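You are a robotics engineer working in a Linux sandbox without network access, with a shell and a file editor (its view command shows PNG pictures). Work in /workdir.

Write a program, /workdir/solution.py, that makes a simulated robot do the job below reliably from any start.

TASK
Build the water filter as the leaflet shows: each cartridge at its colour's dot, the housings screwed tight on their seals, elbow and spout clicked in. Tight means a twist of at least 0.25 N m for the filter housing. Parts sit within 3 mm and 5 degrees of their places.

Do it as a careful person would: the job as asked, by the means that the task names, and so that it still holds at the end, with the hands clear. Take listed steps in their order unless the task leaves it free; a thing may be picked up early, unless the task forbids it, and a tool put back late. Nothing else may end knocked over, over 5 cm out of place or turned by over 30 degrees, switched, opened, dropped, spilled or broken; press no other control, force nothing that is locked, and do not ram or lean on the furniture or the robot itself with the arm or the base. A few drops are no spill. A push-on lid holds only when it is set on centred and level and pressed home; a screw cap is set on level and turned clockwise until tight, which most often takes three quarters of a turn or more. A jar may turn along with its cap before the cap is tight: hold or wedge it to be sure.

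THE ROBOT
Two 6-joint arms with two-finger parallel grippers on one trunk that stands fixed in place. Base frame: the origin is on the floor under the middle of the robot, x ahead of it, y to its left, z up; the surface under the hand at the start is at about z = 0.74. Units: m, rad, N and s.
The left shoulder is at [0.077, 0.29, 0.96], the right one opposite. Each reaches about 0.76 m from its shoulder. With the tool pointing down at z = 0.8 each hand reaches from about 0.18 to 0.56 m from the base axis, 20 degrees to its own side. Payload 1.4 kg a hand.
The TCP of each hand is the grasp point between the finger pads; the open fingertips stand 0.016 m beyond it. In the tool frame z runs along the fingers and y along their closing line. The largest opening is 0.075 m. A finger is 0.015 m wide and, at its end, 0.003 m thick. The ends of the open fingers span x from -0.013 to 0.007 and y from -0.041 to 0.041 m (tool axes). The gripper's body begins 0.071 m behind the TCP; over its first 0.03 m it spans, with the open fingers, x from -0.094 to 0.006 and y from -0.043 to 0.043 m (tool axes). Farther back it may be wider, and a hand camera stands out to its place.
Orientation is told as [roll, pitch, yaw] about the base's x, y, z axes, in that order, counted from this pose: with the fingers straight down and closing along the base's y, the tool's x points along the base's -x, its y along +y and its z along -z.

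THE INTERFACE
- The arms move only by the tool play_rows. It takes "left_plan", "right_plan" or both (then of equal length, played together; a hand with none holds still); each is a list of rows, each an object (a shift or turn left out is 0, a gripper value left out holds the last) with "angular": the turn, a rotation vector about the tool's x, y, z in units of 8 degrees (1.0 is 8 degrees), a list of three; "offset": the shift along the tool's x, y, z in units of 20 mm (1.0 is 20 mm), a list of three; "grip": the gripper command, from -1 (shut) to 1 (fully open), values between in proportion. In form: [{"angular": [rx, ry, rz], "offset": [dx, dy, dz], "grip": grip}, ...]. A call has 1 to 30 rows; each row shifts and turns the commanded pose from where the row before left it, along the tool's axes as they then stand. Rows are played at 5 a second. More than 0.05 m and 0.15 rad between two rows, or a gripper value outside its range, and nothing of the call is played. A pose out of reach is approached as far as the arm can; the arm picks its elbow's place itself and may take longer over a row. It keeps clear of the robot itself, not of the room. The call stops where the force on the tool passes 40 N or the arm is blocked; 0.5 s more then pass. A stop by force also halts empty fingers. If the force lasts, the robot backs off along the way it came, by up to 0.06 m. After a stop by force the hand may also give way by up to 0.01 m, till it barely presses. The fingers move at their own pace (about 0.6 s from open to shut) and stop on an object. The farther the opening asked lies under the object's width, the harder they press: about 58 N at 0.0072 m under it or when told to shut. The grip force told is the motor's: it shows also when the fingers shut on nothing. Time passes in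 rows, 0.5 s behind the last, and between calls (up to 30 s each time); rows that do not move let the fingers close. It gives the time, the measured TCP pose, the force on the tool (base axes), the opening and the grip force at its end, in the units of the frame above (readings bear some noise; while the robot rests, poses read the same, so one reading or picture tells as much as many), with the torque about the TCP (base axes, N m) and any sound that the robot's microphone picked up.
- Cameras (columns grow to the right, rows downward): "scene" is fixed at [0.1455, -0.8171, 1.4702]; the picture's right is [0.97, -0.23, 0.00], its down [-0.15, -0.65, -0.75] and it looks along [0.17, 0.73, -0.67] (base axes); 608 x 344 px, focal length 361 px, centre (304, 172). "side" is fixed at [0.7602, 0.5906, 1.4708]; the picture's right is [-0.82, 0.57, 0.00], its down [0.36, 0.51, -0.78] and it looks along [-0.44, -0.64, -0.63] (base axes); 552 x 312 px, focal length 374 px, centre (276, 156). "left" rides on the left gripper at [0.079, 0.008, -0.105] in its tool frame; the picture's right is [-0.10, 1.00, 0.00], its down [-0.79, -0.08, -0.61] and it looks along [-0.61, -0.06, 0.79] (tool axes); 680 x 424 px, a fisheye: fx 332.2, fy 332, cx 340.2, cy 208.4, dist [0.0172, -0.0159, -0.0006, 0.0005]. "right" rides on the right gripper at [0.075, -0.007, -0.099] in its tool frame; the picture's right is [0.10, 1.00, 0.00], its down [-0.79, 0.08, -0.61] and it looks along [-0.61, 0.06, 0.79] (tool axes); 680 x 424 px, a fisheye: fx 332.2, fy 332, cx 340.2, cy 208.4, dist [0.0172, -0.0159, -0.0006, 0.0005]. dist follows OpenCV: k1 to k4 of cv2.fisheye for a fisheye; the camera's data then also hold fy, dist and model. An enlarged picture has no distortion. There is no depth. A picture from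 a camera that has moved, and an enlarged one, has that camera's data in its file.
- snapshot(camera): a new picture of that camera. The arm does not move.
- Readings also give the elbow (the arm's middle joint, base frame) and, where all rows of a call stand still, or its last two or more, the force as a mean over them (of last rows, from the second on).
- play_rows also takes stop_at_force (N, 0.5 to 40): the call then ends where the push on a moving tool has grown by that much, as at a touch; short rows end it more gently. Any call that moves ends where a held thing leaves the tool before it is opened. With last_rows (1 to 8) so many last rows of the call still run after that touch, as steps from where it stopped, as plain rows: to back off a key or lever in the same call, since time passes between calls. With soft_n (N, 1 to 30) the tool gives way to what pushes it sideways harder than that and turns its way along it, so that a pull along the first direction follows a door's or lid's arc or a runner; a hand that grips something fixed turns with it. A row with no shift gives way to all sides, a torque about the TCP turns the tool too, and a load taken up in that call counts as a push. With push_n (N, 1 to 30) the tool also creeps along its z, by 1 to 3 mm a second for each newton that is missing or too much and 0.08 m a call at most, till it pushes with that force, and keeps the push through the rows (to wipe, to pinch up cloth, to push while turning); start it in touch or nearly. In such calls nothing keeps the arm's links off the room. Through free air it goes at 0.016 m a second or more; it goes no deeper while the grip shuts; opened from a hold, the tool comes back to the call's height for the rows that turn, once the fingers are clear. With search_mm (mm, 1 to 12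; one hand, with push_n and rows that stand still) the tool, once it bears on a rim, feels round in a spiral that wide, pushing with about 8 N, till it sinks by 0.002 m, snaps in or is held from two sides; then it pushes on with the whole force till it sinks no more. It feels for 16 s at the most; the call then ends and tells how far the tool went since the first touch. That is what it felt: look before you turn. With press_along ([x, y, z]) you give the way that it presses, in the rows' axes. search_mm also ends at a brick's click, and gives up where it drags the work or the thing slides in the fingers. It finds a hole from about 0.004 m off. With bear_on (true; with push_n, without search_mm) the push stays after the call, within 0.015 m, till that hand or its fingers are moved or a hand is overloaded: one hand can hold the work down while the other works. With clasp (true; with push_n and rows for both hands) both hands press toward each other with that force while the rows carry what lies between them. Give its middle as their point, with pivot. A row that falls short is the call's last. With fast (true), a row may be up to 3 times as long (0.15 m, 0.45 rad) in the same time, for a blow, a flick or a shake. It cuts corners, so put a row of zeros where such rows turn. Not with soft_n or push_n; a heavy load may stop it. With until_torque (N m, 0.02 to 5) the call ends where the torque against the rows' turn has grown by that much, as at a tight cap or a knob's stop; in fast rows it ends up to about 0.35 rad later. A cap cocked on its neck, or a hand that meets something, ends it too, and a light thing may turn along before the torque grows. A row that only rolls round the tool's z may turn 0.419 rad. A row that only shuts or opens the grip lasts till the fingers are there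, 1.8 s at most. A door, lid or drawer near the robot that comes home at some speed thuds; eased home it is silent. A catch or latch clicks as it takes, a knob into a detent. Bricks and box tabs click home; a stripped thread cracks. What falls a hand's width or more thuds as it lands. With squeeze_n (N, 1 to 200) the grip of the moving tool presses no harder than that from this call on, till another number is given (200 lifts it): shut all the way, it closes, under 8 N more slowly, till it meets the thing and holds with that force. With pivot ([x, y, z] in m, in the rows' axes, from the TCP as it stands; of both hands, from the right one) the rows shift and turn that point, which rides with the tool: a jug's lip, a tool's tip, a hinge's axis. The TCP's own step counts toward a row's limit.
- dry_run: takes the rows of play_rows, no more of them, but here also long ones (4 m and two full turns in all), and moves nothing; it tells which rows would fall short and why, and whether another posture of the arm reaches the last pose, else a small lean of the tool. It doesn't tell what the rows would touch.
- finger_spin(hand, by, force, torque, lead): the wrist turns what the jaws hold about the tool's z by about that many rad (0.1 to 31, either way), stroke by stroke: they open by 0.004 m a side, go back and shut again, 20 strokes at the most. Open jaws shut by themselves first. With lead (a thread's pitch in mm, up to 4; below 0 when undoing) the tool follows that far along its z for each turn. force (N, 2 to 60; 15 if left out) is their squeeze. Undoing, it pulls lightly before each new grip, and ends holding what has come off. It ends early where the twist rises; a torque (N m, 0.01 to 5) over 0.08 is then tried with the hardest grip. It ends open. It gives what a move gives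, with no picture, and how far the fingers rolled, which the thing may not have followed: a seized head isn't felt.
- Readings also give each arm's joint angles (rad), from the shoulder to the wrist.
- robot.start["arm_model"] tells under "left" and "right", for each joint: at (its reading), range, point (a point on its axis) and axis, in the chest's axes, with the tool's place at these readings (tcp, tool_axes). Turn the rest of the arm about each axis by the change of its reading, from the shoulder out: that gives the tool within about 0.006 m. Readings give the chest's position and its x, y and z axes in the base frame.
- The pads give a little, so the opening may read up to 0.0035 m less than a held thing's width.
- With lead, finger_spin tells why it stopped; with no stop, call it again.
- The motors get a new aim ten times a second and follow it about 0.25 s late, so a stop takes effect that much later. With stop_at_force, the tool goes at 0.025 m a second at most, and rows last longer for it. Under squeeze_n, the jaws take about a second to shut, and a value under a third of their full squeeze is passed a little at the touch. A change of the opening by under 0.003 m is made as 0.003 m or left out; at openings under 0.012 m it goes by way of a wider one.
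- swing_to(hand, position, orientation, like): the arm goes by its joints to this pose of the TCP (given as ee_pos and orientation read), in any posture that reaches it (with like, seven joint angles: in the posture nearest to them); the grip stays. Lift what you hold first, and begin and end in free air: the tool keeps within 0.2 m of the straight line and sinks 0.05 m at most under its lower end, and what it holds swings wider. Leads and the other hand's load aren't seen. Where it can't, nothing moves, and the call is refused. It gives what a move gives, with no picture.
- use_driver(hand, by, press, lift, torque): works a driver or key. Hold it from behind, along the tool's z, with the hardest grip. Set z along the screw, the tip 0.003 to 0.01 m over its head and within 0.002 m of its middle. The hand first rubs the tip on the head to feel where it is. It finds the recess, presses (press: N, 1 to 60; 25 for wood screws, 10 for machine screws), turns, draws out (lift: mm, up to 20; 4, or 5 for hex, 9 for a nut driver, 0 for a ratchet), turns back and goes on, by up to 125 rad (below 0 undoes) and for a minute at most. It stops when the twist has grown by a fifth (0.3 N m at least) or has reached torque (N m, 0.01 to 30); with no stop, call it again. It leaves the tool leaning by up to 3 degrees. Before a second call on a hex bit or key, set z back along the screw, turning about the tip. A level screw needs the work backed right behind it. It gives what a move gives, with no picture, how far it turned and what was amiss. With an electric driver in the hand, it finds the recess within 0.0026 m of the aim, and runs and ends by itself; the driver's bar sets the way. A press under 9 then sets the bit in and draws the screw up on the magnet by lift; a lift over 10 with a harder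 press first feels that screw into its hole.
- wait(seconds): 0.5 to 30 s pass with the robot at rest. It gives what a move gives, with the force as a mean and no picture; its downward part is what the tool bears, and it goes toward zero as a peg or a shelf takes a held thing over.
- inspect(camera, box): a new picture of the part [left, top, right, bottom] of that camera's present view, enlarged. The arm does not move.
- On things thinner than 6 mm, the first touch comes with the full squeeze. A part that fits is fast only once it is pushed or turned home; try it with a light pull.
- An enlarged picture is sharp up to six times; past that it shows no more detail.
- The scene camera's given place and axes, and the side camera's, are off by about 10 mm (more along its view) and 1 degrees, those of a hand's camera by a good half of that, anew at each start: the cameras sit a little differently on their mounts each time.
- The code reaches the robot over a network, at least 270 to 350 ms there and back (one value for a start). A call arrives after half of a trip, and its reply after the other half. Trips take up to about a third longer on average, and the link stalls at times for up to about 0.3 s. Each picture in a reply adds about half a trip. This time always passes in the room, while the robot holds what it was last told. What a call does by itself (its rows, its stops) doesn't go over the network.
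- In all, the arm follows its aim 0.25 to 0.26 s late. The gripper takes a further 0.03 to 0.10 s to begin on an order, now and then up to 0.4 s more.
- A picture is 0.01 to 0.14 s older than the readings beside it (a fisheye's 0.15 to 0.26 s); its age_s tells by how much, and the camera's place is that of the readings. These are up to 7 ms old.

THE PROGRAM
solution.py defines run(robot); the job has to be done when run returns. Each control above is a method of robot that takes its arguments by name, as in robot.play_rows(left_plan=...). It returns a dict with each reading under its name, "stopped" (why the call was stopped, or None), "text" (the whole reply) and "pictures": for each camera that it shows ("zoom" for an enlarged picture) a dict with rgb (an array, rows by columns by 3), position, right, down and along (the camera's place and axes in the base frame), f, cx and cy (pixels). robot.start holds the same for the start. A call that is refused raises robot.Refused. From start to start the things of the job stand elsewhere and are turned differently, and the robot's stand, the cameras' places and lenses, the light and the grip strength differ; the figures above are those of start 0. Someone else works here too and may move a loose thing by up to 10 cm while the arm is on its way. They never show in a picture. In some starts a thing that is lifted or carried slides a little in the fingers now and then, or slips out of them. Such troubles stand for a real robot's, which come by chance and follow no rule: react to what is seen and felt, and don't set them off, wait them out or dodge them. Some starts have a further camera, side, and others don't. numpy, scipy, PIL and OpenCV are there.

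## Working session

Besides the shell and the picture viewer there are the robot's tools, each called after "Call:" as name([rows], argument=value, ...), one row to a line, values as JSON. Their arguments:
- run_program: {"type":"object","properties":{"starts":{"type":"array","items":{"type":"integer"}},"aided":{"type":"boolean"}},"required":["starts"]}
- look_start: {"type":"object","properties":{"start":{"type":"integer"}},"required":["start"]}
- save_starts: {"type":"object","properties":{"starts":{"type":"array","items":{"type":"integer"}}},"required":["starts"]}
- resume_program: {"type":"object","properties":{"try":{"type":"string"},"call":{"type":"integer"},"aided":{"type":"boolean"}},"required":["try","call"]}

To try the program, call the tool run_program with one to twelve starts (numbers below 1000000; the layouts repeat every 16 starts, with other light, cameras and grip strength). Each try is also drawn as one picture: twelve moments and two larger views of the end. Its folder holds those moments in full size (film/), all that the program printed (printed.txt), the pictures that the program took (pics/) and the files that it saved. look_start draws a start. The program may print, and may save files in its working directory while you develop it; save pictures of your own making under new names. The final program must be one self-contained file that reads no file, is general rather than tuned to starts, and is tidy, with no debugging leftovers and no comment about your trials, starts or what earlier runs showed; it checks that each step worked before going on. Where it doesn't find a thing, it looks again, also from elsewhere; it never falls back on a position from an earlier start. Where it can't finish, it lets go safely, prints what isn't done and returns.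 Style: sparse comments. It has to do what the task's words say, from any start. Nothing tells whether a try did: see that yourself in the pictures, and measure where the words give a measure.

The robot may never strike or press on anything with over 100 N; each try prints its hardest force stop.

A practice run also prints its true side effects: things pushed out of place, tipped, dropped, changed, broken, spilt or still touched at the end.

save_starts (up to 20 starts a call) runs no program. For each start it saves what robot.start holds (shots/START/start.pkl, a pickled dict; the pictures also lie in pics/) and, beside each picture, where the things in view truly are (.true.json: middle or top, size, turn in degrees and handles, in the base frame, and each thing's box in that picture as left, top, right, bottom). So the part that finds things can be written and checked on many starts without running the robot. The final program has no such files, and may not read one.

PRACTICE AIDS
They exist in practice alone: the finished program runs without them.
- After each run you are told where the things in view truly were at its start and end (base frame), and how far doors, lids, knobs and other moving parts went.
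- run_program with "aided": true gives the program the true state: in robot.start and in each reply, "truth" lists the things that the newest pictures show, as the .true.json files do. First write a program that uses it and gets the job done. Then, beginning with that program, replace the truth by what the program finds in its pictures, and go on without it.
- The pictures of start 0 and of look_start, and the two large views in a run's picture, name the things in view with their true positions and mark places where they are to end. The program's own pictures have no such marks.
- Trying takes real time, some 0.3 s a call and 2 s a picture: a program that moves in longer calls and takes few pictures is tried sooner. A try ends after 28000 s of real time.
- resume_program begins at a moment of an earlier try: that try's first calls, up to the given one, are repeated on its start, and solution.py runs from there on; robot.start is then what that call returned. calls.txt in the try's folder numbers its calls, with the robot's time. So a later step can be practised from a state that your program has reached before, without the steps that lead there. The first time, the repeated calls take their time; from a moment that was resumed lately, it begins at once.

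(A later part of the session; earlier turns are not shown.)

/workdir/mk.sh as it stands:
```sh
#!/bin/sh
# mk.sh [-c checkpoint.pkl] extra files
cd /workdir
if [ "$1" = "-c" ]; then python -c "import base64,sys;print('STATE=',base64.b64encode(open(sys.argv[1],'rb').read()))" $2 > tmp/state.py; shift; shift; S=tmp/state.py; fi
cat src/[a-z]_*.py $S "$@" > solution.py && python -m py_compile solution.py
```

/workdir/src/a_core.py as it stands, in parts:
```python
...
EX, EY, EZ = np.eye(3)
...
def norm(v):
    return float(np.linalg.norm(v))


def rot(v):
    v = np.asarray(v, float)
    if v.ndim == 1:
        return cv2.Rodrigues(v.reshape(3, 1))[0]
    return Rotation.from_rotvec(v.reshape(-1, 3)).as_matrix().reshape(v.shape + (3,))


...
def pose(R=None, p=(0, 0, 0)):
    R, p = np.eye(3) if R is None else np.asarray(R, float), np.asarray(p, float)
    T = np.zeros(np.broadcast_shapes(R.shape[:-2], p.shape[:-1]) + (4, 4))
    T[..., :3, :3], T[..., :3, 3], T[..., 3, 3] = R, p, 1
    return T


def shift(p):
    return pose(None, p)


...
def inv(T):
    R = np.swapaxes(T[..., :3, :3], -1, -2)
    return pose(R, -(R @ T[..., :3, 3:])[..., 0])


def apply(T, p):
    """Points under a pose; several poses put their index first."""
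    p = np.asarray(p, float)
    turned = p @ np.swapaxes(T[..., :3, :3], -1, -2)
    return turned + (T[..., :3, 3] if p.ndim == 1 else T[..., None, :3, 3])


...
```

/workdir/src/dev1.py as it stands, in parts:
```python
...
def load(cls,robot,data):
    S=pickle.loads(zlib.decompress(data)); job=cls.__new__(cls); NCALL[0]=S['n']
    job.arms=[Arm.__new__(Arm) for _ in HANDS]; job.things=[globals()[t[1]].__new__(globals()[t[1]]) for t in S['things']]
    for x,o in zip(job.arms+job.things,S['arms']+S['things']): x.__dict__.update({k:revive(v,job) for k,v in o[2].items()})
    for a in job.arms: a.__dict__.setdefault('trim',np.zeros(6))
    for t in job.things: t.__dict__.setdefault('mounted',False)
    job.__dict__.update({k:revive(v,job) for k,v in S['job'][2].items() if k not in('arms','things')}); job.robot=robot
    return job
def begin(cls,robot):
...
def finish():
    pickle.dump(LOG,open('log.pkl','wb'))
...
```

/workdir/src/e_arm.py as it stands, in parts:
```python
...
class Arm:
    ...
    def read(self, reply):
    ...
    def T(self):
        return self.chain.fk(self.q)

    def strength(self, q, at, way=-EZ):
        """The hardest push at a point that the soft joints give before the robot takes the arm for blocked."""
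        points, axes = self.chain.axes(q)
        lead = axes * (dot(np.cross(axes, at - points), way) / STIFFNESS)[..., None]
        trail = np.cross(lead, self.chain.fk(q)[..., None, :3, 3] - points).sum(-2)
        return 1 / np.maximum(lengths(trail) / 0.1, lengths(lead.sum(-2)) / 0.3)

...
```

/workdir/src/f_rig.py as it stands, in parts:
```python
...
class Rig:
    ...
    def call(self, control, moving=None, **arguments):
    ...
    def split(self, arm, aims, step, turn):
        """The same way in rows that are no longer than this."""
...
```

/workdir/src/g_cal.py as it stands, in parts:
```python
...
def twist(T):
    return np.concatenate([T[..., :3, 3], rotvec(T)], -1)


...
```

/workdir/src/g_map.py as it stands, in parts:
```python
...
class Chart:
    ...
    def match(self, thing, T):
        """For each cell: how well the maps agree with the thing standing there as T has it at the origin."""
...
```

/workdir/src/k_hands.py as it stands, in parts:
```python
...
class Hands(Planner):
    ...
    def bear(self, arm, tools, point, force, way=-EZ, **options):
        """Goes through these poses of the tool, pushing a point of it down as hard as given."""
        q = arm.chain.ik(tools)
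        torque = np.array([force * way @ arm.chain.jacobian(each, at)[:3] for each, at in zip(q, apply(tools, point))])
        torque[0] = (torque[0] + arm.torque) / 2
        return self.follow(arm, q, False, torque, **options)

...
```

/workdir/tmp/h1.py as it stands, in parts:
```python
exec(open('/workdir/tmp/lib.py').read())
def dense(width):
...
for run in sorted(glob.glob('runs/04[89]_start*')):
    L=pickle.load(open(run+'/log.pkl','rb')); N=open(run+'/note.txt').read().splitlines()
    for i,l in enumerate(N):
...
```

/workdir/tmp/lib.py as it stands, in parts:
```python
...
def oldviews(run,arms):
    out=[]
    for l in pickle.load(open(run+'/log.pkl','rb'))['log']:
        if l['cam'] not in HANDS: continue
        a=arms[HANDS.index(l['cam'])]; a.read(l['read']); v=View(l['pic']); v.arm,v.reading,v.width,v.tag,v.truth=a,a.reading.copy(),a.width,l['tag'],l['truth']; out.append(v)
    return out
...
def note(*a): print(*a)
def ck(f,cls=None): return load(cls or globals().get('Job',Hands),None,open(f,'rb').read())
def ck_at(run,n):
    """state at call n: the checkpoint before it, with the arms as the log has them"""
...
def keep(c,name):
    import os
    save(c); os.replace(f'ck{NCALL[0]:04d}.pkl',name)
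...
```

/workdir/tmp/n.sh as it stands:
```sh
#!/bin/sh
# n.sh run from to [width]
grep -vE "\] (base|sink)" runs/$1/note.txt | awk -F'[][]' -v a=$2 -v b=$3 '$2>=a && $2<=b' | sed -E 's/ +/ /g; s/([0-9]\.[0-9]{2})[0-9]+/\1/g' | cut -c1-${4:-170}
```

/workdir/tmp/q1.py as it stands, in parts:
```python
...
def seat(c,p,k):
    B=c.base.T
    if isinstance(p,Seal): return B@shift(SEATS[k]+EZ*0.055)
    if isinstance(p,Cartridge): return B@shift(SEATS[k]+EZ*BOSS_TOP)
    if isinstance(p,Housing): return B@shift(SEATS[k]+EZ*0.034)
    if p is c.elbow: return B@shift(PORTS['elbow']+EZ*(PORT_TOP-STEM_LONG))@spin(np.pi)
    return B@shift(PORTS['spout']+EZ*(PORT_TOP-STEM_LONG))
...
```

```bash
cd /workdir && cat > tmp/p1.py <<'E'
exec(open('/workdir/tmp/lib.py').read())
import re
for d in sorted(glob.glob('runs/049_start*')):
    L={l['n']:l for l in pickle.load(open(d+'/log.pkl','rb'))}
    c=ck(sorted(glob.glob(d+'/ck*'))[-1]); lines=open(d+'/note.txt').read().splitlines()
    for i,l in enumerate(lines):
        m=re.match(r'\[(\d+)\] strength ([\d.]+)',l)
        if not m: continue
        n=int(m[1]); T=[L[k]['T'] for k in range(n-3,n+1) if 'T' in L[k]][-1]
        p=min((c.elbow,c.spout),key=lambda p:norm((c.base.T@p.seat)[:3,3]-T[:3,3]))
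        G=inv(c.base.T@p.seat)@T
        sn=[x for x in lines[i:i+20] if '] snap' in x]; last=sn[0]
        for x in sn:
            if int(x[1:x.index(']')])-int(last[1:last.index(']')])<=1: last=x
        ok=any('SOUND' in x and 'snap' in x and x.startswith(last[:last.index(']')+1]) for x in lines)
        print(d[-2:],n,p.name,'at',(G[:3,3]*1e3).round(),'close',G[:3,1].round(2),'z',G[:3,2].round(2),'x',G[:3,0].round(2),'S %.0f'%float(m[2]),last.split()[2],'ok' if ok else '--')
E
python tmp/p1.py
```

```text
49 639 elbow at [18. -5. 43.] close [-0.02  0.86  0.51] z [-0.    0.51 -0.86] x [-1.   -0.01 -0.01] S 14 20.0 ok
49 725 spout at [ -0.  -6. 108.] close [-1.    0.01  0.01] z [-0.01 -0.51 -0.86] x [-0.01 -0.86  0.51] S 22 20 ok
50 790 elbow at [13. -3. 39.] close [ 0.02 -1.   -0.02] z [-0.5   0.01 -0.86] x [ 0.86  0.03 -0.5 ] S 23 14 ok
50 851 spout at [ -8.  -3. 135.] close [-0.49  0.87 -0.  ] z [ 0.82  0.46 -0.34] x [-0.3  -0.17 -0.94] S 8 10.6 --
50 874 spout at [ -3.   0. 133.] close [ 0.46 -0.89 -0.01] z [ 0.46  0.25 -0.85] x [0.76 0.39 0.52] S 21 18.0 ok
54 670 elbow at [15.  1. 51.] close [ 0.   -1.    0.02] z [-0.38 -0.02 -0.92] x [ 0.92 -0.   -0.38] S 25 12 ok
54 729 spout at [ -8.  -7. 135.] close [-0.5   0.87  0.01] z [ 0.81  0.47 -0.34] x [-0.3  -0.16 -0.94] S 9 11.4 --
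54 752 spout at [12. -0. 76.] close [0.01 1.   0.01] z [-0.94  0.01 -0.34] x [-0.34 -0.    0.94] S 15 17.3 --
54 778 spout at [ 8. -0. 76.] close [-0.  1.  0.] z [-0.94 -0.   -0.35] x [-0.35 -0.    0.94] S 15 17.5 --
54 868 spout at [ 1. -4. 75.] close [-1.   -0.02  0.01] z [-0.02  0.94 -0.33] x [-0.   -0.33 -0.94] S 12 14.7 --
54 894 spout at [-0. -4. 70.] close [-1.   -0.02  0.01] z [-0.02  0.94 -0.35] x [ 0.   -0.35 -0.94] S 11 14.6 ok
55 581 elbow at [12. -1. 43.] close [-0.01 -1.    0.02] z [-0.5  -0.01 -0.87] x [ 0.87 -0.02 -0.5 ] S 23 12 ok
55 641 spout at [ -9.  -6. 132.] close [-0.51  0.86 -0.  ] z [ 0.81  0.48 -0.34] x [-0.29 -0.17 -0.94] S 8 10.7 --
55 662 spout at [ -2.  -0. 135.] close [ 0.02  1.   -0.01] z [ 0.34 -0.01 -0.94] x [-0.94  0.02 -0.34] S 38 22 ok
57 680 elbow at [ 9. -1. 40.] close [ 0.  1. -0.] z [-0.16 -0.   -0.99] x [-0.99  0.    0.16] S 29 16.0 ok
57 735 spout at [ -2.   1. 107.] close [ 0.  1. -0.] z [ 0.53 -0.   -0.85] x [-0.85  0.   -0.53] S 26 20 ok
59 656 elbow at [  9. -11.  38.] close [-1.    0.01  0.  ] z [ 0.    0.86 -0.52] x [-0.01 -0.52 -0.86] S 11 14.3 ok
59 718 spout at [  1.   0. 135.] close [-0.49 -0.87 -0.  ] z [ 0.43 -0.24 -0.87] x [ 0.76 -0.43  0.49] S 18 22.0 ok
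60 743 elbow at [16. -2. 43.] close [0.   0.87 0.5 ] z [ 0.01  0.5  -0.87] x [-1.    0.01 -0.01] S 14 18.0 ok
60 827 spout at [ 1.  1. 76.] close [-1.    0.06  0.01] z [-0.04 -0.5  -0.87] x [-0.05 -0.86  0.5 ] S 17 22.0 ok
61 638 elbow at [ 7.  0. 44.] close [ 0.02  1.   -0.  ] z [ 0.01 -0.   -1.  ] x [-1.    0.02 -0.01] S 24 16.0 ok
61 701 spout at [ -6.  -5. 137.] close [-0.49  0.87  0.01] z [ 0.81  0.46 -0.35] x [-0.31 -0.16 -0.94] S 10 12.9 ok
62 622 elbow at [ 98. 101.  38.] close [0.22 0.97 0.  ] z [-0.01  0.   -1.  ] x [-0.97  0.22  0.01] S 25 16.0 ok
62 684 spout at [-109. -174.   59.] close [-0.98  0.19  0.  ] z [-0.15 -0.76 -0.63] x [-0.12 -0.61  0.78] S 17 23.2 ok
64 755 elbow at [20.  4. 46.] close [ 0.01  0.86 -0.51] z [-0.34 -0.47 -0.81] x [-0.94  0.18  0.28] S 14 16.0 ok
64 795 spout at [ -0.  -9. 129.] close [-1.   -0.04  0.01] z [-0.04  1.   -0.  ] x [-0.01 -0.   -1.  ] S 9 13.0 --
64 817 spout at [ -1.  -3. 134.] close [ 0.88 -0.48  0.  ] z [ 0.31  0.56 -0.76] x [0.37 0.67 0.65] S 14 18.0 ok
67 624 elbow at [18. -5. 47.] close [-0.    0.86  0.51] z [-0.35  0.48 -0.81] x [-0.94 -0.18  0.3 ] S 16 16.0 ok
67 703 spout at [ 3.  1. 48.] close [-0.5   0.87  0.01] z [-0.82 -0.47 -0.33] x [-0.28 -0.17  0.94] S 16 18.1 ok
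68 626 elbow at [16.  2. 50.] close [-0.01 -1.    0.01] z [-0.35 -0.   -0.94] x [ 0.94 -0.01 -0.35] S 27 28 ok
68 695 spout at [ -7.  -7. 134.] close [-0.51  0.86  0.02] z [ 0.8   0.48 -0.36] x [-0.32 -0.17 -0.93] S 9 12.0 ok
```

```bash
cd /workdir && cat > tmp/mkck.py <<'E'
exec(open('/workdir/tmp/lib.py').read())
run,n,name=sys.argv[1],int(sys.argv[2]),sys.argv[3]
c=ck_at(run,n); part=getattr(c,name); part.T=c.base.T@part.seat; part.mounted=True
arm=min(c.arms,key=lambda a:a.width); arm.held=None; arm.torque=np.zeros(6); arm.span=0.012
arm.grasp=inv(part.T)@arm.T; c.pusher=arm; c.plug=part; c.heard=''
print(arm.name,arm.grasp)
keep(c,f'tmp/ck_{run[-2:]}_{n}.pkl')
E
python tmp/mkck.py runs/049_start55 662 spout && cat > exp12.py <<'E'
def run(robot):
    c=begin(Job,robot)
    try:
        arm,part=c.pusher,c.plug; seat=part.T
        stem = apply(inv(arm.grasp), EZ * 0.01)
        S=arm.strength(arm.q, seat[:3, 3])
        for force in np.minimum(np.arange(6,27,1.0),S):
            if 'snap' in c.heard: break
            place = shift(apply(arm.T, stem) - seat[:3, 3] - 0.011 * EZ) @ seat
            t=np.linspace(0,1,N+1)[1:]
            if MODE=='circle': R=AMP*np.sin(np.pi*t)[:,None]**.5*np.stack([np.cos(2*np.pi*CYC*t),np.sin(2*np.pi*CYC*t),0*t],1)
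            if MODE=='twist': R=AMP*np.outer(np.sin(2*np.pi*CYC*t),EZ)
            if MODE=='none': R=np.zeros((3,3))
            c.bear(arm, place @ pose(rot(np.vstack([0*EZ,R,0*EZ]))) @ arm.grasp, stem, force)
            note('snap', round(force, 1), twist(inv(seat) @ arm.T @ inv(arm.grasp)) * 1e3, arm.force)
        print(MODE,AMP,'snap' in c.heard,force,round(S,1))
    except Exception:
        note(traceback.format_exc()); print('EXC')
    finish()
E
echo "MODE,AMP,N,CYC='circle',0.025,16,2" > tmp/par.py; sh mk.sh -c tmp/ck_55_662.pkl src/dev1.py tmp/par.py exp12.py
```

```text
right [[-0.9395  0.0206  0.342   0.0003]
 [ 0.0205  0.9998 -0.004   0.    ]
 [-0.342   0.0032 -0.9397  0.1358]
 [ 0.      0.      0.      1.    ]]
CHECKPOINT
```

Call:
resume_program(try="runs/049_start55", call=662, aided=true)

```text
start 55: the program ran to its end; ended at 1472 s after 8 calls; force stops 0; side effects: filter spout is still touched; picture: runs/053_start55/film.png
truly, at the start (base frame, m): water filter base middle [0.427, -0.038, 0.77], turned -88.0 degrees; red seal middle [0.316, 0.05, 0.751], turned -90.0 degrees; white filter cartridge middle [0.295, -0.341, 0.789], turned -26.0 degrees; red seal middle [0.317, -0.04, 0.751], turned -90.0 degrees; black filter cartridge middle [0.278, -0.258, 0.789], turned -157.0 degrees; red seal middle [0.318, -0.13, 0.751], turned -90.0 degrees; green filter cartridge middle [0.289, -0.489, 0.789], turned 156.0 degrees; filter housing middle [0.285, 0.245, 0.769], turned 138.0 degrees; filter housing middle [0.345, 0.356, 0.769], turned 2.0 degrees; filter housing middle [0.48, 0.213, 0.769], turned -139.0 degrees; swan-neck spout middle [0.468, -0.314, 0.747], turned -84.0 degrees; blue inlet elbow middle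 [0.555, -0.424, 0.748], turned -56.0 degrees; wooden rest middle [0.317, -0.04, 0.744], turned -90.0 degrees
truly, at the end (base frame, m): water filter base middle [0.426, -0.038, 0.77], turned -88.0 degrees; red seal middle [0.432, 0.054, 0.772], turned -57.0 degrees; white filter cartridge middle [0.431, 0.054, 0.835], turned 55.0 degrees; red seal middle [0.435, -0.037, 0.772], turned -105.0 degrees; black filter cartridge middle [0.434, -0.038, 0.835], turned -145.0 degrees; red seal middle [0.436, -0.13, 0.772], turned -115.0 degrees; green filter cartridge middle [0.436, -0.129, 0.835], turned -152.0 degrees; filter housing middle [0.434, -0.038, 0.832], turned 165.0 degrees; filter housing middle [0.437, -0.13, 0.832], turned 164.0 degrees; filter housing middle [0.432, 0.054, 0.832], turned 75.0 degrees; swan-neck spout middle [0.436, -0.232, 0.865], turned -94.0 degrees; blue inlet elbow middle [0.43, 0.122, 0.794], turned -89.0 degrees; wooden rest middle [0.316, -0.04, 0.744], turned -89.0 degrees; leaflet middle [0.757, 0.012, 0.873], turned -79.0 degrees
circle 0.025 True 14.0 37.9
```

```bash
cd /workdir && sh tmp/n.sh 053_start55 0 9999 200; python - <<'E'
s=open('/workdir/exp12.py').read()
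s=s.replace("            if MODE=='none'","            if MODE=='star': R=AMP*np.array([EX,0*EX,-EX,0*EX,EY,0*EX,-EY])\n            if MODE=='none'")
s=s.replace("arm.force)\n","arm.force,[(t['centre'][2],t['yaw']) for t in c.call('snapshot',camera='scene').get('truth') if part.name in t['name'] or 'base' in t['name']])\n")
open('/workdir/exp12.py','w').write(s)
E
echo "MODE,AMP,N,CYC='star',0.025,16,2" > tmp/par.py; sh mk.sh -c tmp/ck_55_662.pkl src/dev1.py tmp/par.py exp12.py
```

```text
[663] snap 6.0 [-1.07 -1.13 -0.33 -1.41 0.40 0.33] [-3. 0.1 5. ]
[664] snap 7.0 [-1.15 -1.00 -0.57 -1.48 -2.55 -3.83] [-4.4 -1.3 4.9]
[665] snap 8.0 [-1.08 -0.96 -1.01 0.29 -2.04 3.70] [-4. 0. 5.8]
[666] snap 9.0 [-1.61 -0.88 -1.08 1.91 0.46 -1.23] [-3.1 -0.7 7.8]
[667] snap 10.0 [-0.94 -0.49 -1.64 -0.47 -5.58 4.97] [-3.3 -1.2 8.1]
[668] snap 11.0 [-1.18 -0.20 -1.94 0.68 -0.23 -0.73] [-3.1 -0.7 9.9]
[669] snap 12.0 [-1.54 0.13 -1.99 1.33 -0.54 -4.28] [ 0.5 2. 12.4]
[670] SOUND heard: snap ['stopped', 'text', 'time_s', 'chest position', 'chest axes', 'heard', 'truth', 'pictures']
[670] snap 13.0 [-1.57 0.15 -3.29 0.22 3.47 -8.40] [-3.3 -0.8 11.5]
```

Call:
resume_program(try="runs/049_start55", call=662, aided=true)

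```text
start 55: the program ran to its end; ended at 1472 s after 22 calls; force stops 0; side effects: filter spout is still touched; picture: runs/054_start55/film.png
truly, at the start (base frame, m): water filter base middle [0.427, -0.038, 0.77], turned -88.0 degrees; red seal middle [0.316, 0.05, 0.751], turned -90.0 degrees; white filter cartridge middle [0.295, -0.341, 0.789], turned -26.0 degrees; red seal middle [0.317, -0.04, 0.751], turned -90.0 degrees; black filter cartridge middle [0.278, -0.258, 0.789], turned -157.0 degrees; red seal middle [0.318, -0.13, 0.751], turned -90.0 degrees; green filter cartridge middle [0.289, -0.489, 0.789], turned 156.0 degrees; filter housing middle [0.285, 0.245, 0.769], turned 138.0 degrees; filter housing middle [0.345, 0.356, 0.769], turned 2.0 degrees; filter housing middle [0.48, 0.213, 0.769], turned -139.0 degrees; swan-neck spout middle [0.468, -0.314, 0.747], turned -84.0 degrees; blue inlet elbow middle [0.555, -0.424, 0.748], turned -56.0 degrees; wooden rest middle [0.317, -0.04, 0.744], turned -90.0 degrees
truly, at the end (base frame, m): water filter base middle [0.426, -0.038, 0.77], turned -88.0 degrees; red seal middle [0.432, 0.054, 0.772], turned -57.0 degrees; white filter cartridge middle [0.431, 0.054, 0.835], turned 55.0 degrees; red seal middle [0.435, -0.037, 0.772], turned -105.0 degrees; black filter cartridge middle [0.434, -0.038, 0.835], turned -145.0 degrees; red seal middle [0.436, -0.13, 0.772], turned -115.0 degrees; green filter cartridge middle [0.436, -0.129, 0.835], turned -152.0 degrees; filter housing middle [0.434, -0.038, 0.832], turned 165.0 degrees; filter housing middle [0.437, -0.13, 0.832], turned 164.0 degrees; filter housing middle [0.432, 0.054, 0.832], turned 75.0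 degrees; swan-neck spout middle [0.439, -0.232, 0.865], turned -90.0 degrees; blue inlet elbow middle [0.43, 0.122, 0.794], turned -89.0 degrees; wooden rest middle [0.316, -0.04, 0.744], turned -89.0 degrees; leaflet middle [0.757, 0.012, 0.873], turned -79.0 degrees
star 0.025 True 17.0 37.9
```

```bash
cd /workdir && python - <<'E'
s=open('/workdir/exp12.py').read()
s=s.replace("            if MODE=='none'","            if MODE=='swing':\n                a=CYC*2*np.pi*(1-np.abs(1-2*t))+force*2; R=AMP*np.stack([np.cos(a),np.sin(a),0*t],1)\n            if MODE=='none'")
open('/workdir/exp12.py','w').write(s)
E
echo "MODE,AMP,N,CYC='swing',0.025,16,1" > tmp/par.py; sh mk.sh -c tmp/ck_55_662.pkl src/dev1.py tmp/par.py exp12.py; sh tmp/n.sh 054_start55 0 9999 200 | tail -3
```

```text
[682] snap 15.0 [-0.30 -0.63 -2.99 0.47 -2.55 0.79] [ 0.8 2. 15.4] [(0.77, -88.0), (0.86, -90.0)]
[683] SOUND heard: snap ['stopped', 'text', 'time_s', 'chest position', 'chest axes', 'heard', 'truth', 'pictures']
[684] snap 16.0 [-2.10 0.15 -4.05 0.53 4.13 5.34] [ 5. 3.9 15.8] [(0.77, -88.0), (0.86, -90.0)]
```

Call:
resume_program(try="runs/049_start55", call=662, aided=true)

```text
start 55: the program ran to its end; ended at 1471 s after 14 calls; force stops 0; side effects: filter spout is still touched; picture: runs/055_start55/film.png
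truly, at the start (base frame, m): water filter base middle [0.427, -0.038, 0.77], turned -88.0 degrees; red seal middle [0.316, 0.05, 0.751], turned -90.0 degrees; white filter cartridge middle [0.295, -0.341, 0.789], turned -26.0 degrees; red seal middle [0.317, -0.04, 0.751], turned -90.0 degrees; black filter cartridge middle [0.278, -0.258, 0.789], turned -157.0 degrees; red seal middle [0.318, -0.13, 0.751], turned -90.0 degrees; green filter cartridge middle [0.289, -0.489, 0.789], turned 156.0 degrees; filter housing middle [0.285, 0.245, 0.769], turned 138.0 degrees; filter housing middle [0.345, 0.356, 0.769], turned 2.0 degrees; filter housing middle [0.48, 0.213, 0.769], turned -139.0 degrees; swan-neck spout middle [0.468, -0.314, 0.747], turned -84.0 degrees; blue inlet elbow middle [0.555, -0.424, 0.748], turned -56.0 degrees; wooden rest middle [0.317, -0.04, 0.744], turned -90.0 degrees
truly, at the end (base frame, m): water filter base middle [0.426, -0.038, 0.77], turned -88.0 degrees; red seal middle [0.432, 0.054, 0.772], turned -57.0 degrees; white filter cartridge middle [0.431, 0.054, 0.835], turned 55.0 degrees; red seal middle [0.435, -0.037, 0.772], turned -105.0 degrees; black filter cartridge middle [0.434, -0.038, 0.835], turned -145.0 degrees; red seal middle [0.436, -0.13, 0.772], turned -115.0 degrees; green filter cartridge middle [0.436, -0.129, 0.835], turned -152.0 degrees; filter housing middle [0.434, -0.038, 0.832], turned 165.0 degrees; filter housing middle [0.437, -0.13, 0.832], turned 164.0 degrees; filter housing middle [0.432, 0.054, 0.832], turned 75.0 degrees; swan-neck spout middle [0.438, -0.232, 0.865], turned -92.0 degrees; blue inlet elbow middle [0.43, 0.122, 0.794], turned -89.0 degrees; wooden rest middle [0.316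, -0.04, 0.744], turned -89.0 degrees; leaflet middle [0.757, 0.012, 0.873], turned -79.0 degrees
swing 0.025 True 13.0 37.9
```

```bash
cd /workdir && sh tmp/n.sh 055_start55 0 9999 200 | tail -8; echo "MODE,AMP,N,CYC='twist',0.04,8,2" > tmp/par.py; sh mk.sh -c tmp/ck_55_662.pkl src/dev1.py tmp/par.py exp12.py
```

```text
[664] snap 6.0 [-0.58 -0.75 -0.54 -0.14 -1.31 3.65 ] [-4. -0.6 4.9] [(0.77, -88.0), (0.86, -90.0)]
[666] snap 7.0 [ 0.68 -1.04 -0.43 0.92 -6.84 1.62] [-5.5 -2.9 4.8] [(0.77, -88.0), (0.86, -90.0)]
[668] snap 8.0 [ 0.82 -0.25 -0.67 3.53 -5.56 -0.32] [7.5 3.8 8.9] [(0.77, -88.0), (0.86, -91.0)]
[670] snap 9.0 [-0.35 -0.45 -1.45 -1.61 -4.62 8.63 ] [-5.9 -0.9 7. ] [(0.77, -88.0), (0.86, -91.0)]
[672] snap 10.0 [-0.09 0.03 -1.52 4.28 -3.13 3.78] [-4.7 -2.8 8.8] [(0.77, -88.0), (0.86, -91.0)]
[674] snap 11.0 [ 0.66 0.34 -2.34 1.32 -4.70 -4.33] [ 7.4 3.1 11.8] [(0.77, -88.0), (0.86, -92.0)]
[675] SOUND heard: snap ['stopped', 'text', 'time_s', 'chest position', 'chest axes', 'heard', 'truth', 'pictures']
[676] snap 12.0 [-0.82 -0.64 -3.49 -2.05 -3.90 0.76] [-4.5 -0.5 9.1] [(0.77, -88.0), (0.86, -92.0)]
```

Call:
resume_program(try="runs/049_start55", call=662, aided=true)

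```text
start 55: the program ran to its end; ended at 1491 s after 32 calls; force stops 0; side effects: filter spout is still touched; picture: runs/056_start55/film.png
truly, at the start (base frame, m): water filter base middle [0.427, -0.038, 0.77], turned -88.0 degrees; red seal middle [0.316, 0.05, 0.751], turned -90.0 degrees; white filter cartridge middle [0.295, -0.341, 0.789], turned -26.0 degrees; red seal middle [0.317, -0.04, 0.751], turned -90.0 degrees; black filter cartridge middle [0.278, -0.258, 0.789], turned -157.0 degrees; red seal middle [0.318, -0.13, 0.751], turned -90.0 degrees; green filter cartridge middle [0.289, -0.489, 0.789], turned 156.0 degrees; filter housing middle [0.285, 0.245, 0.769], turned 138.0 degrees; filter housing middle [0.345, 0.356, 0.769], turned 2.0 degrees; filter housing middle [0.48, 0.213, 0.769], turned -139.0 degrees; swan-neck spout middle [0.468, -0.314, 0.747], turned -84.0 degrees; blue inlet elbow middle [0.555, -0.424, 0.748], turned -56.0 degrees; wooden rest middle [0.317, -0.04, 0.744], turned -90.0 degrees
truly, at the end (base frame, m): water filter base middle [0.426, -0.038, 0.77], turned -88.0 degrees; red seal middle [0.432, 0.054, 0.772], turned -57.0 degrees; white filter cartridge middle [0.431, 0.054, 0.835], turned 55.0 degrees; red seal middle [0.434, -0.037, 0.772], turned -105.0 degrees; black filter cartridge middle [0.434, -0.038, 0.835], turned -145.0 degrees; red seal middle [0.436, -0.13, 0.772], turned -115.0 degrees; green filter cartridge middle [0.436, -0.129, 0.835], turned -152.0 degrees; filter housing middle [0.434, -0.038, 0.832], turned 165.0 degrees; filter housing middle [0.437, -0.13, 0.832], turned 164.0 degrees; filter housing middle [0.432, 0.054, 0.832], turned 75.0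 degrees; swan-neck spout middle [0.437, -0.232, 0.865], turned -93.0 degrees; blue inlet elbow middle [0.43, 0.122, 0.794], turned -89.0 degrees; wooden rest middle [0.316, -0.04, 0.744], turned -89.0 degrees; leaflet middle [0.757, 0.012, 0.873], turned -79.0 degrees
twist 0.04 True 22.0 37.9
```

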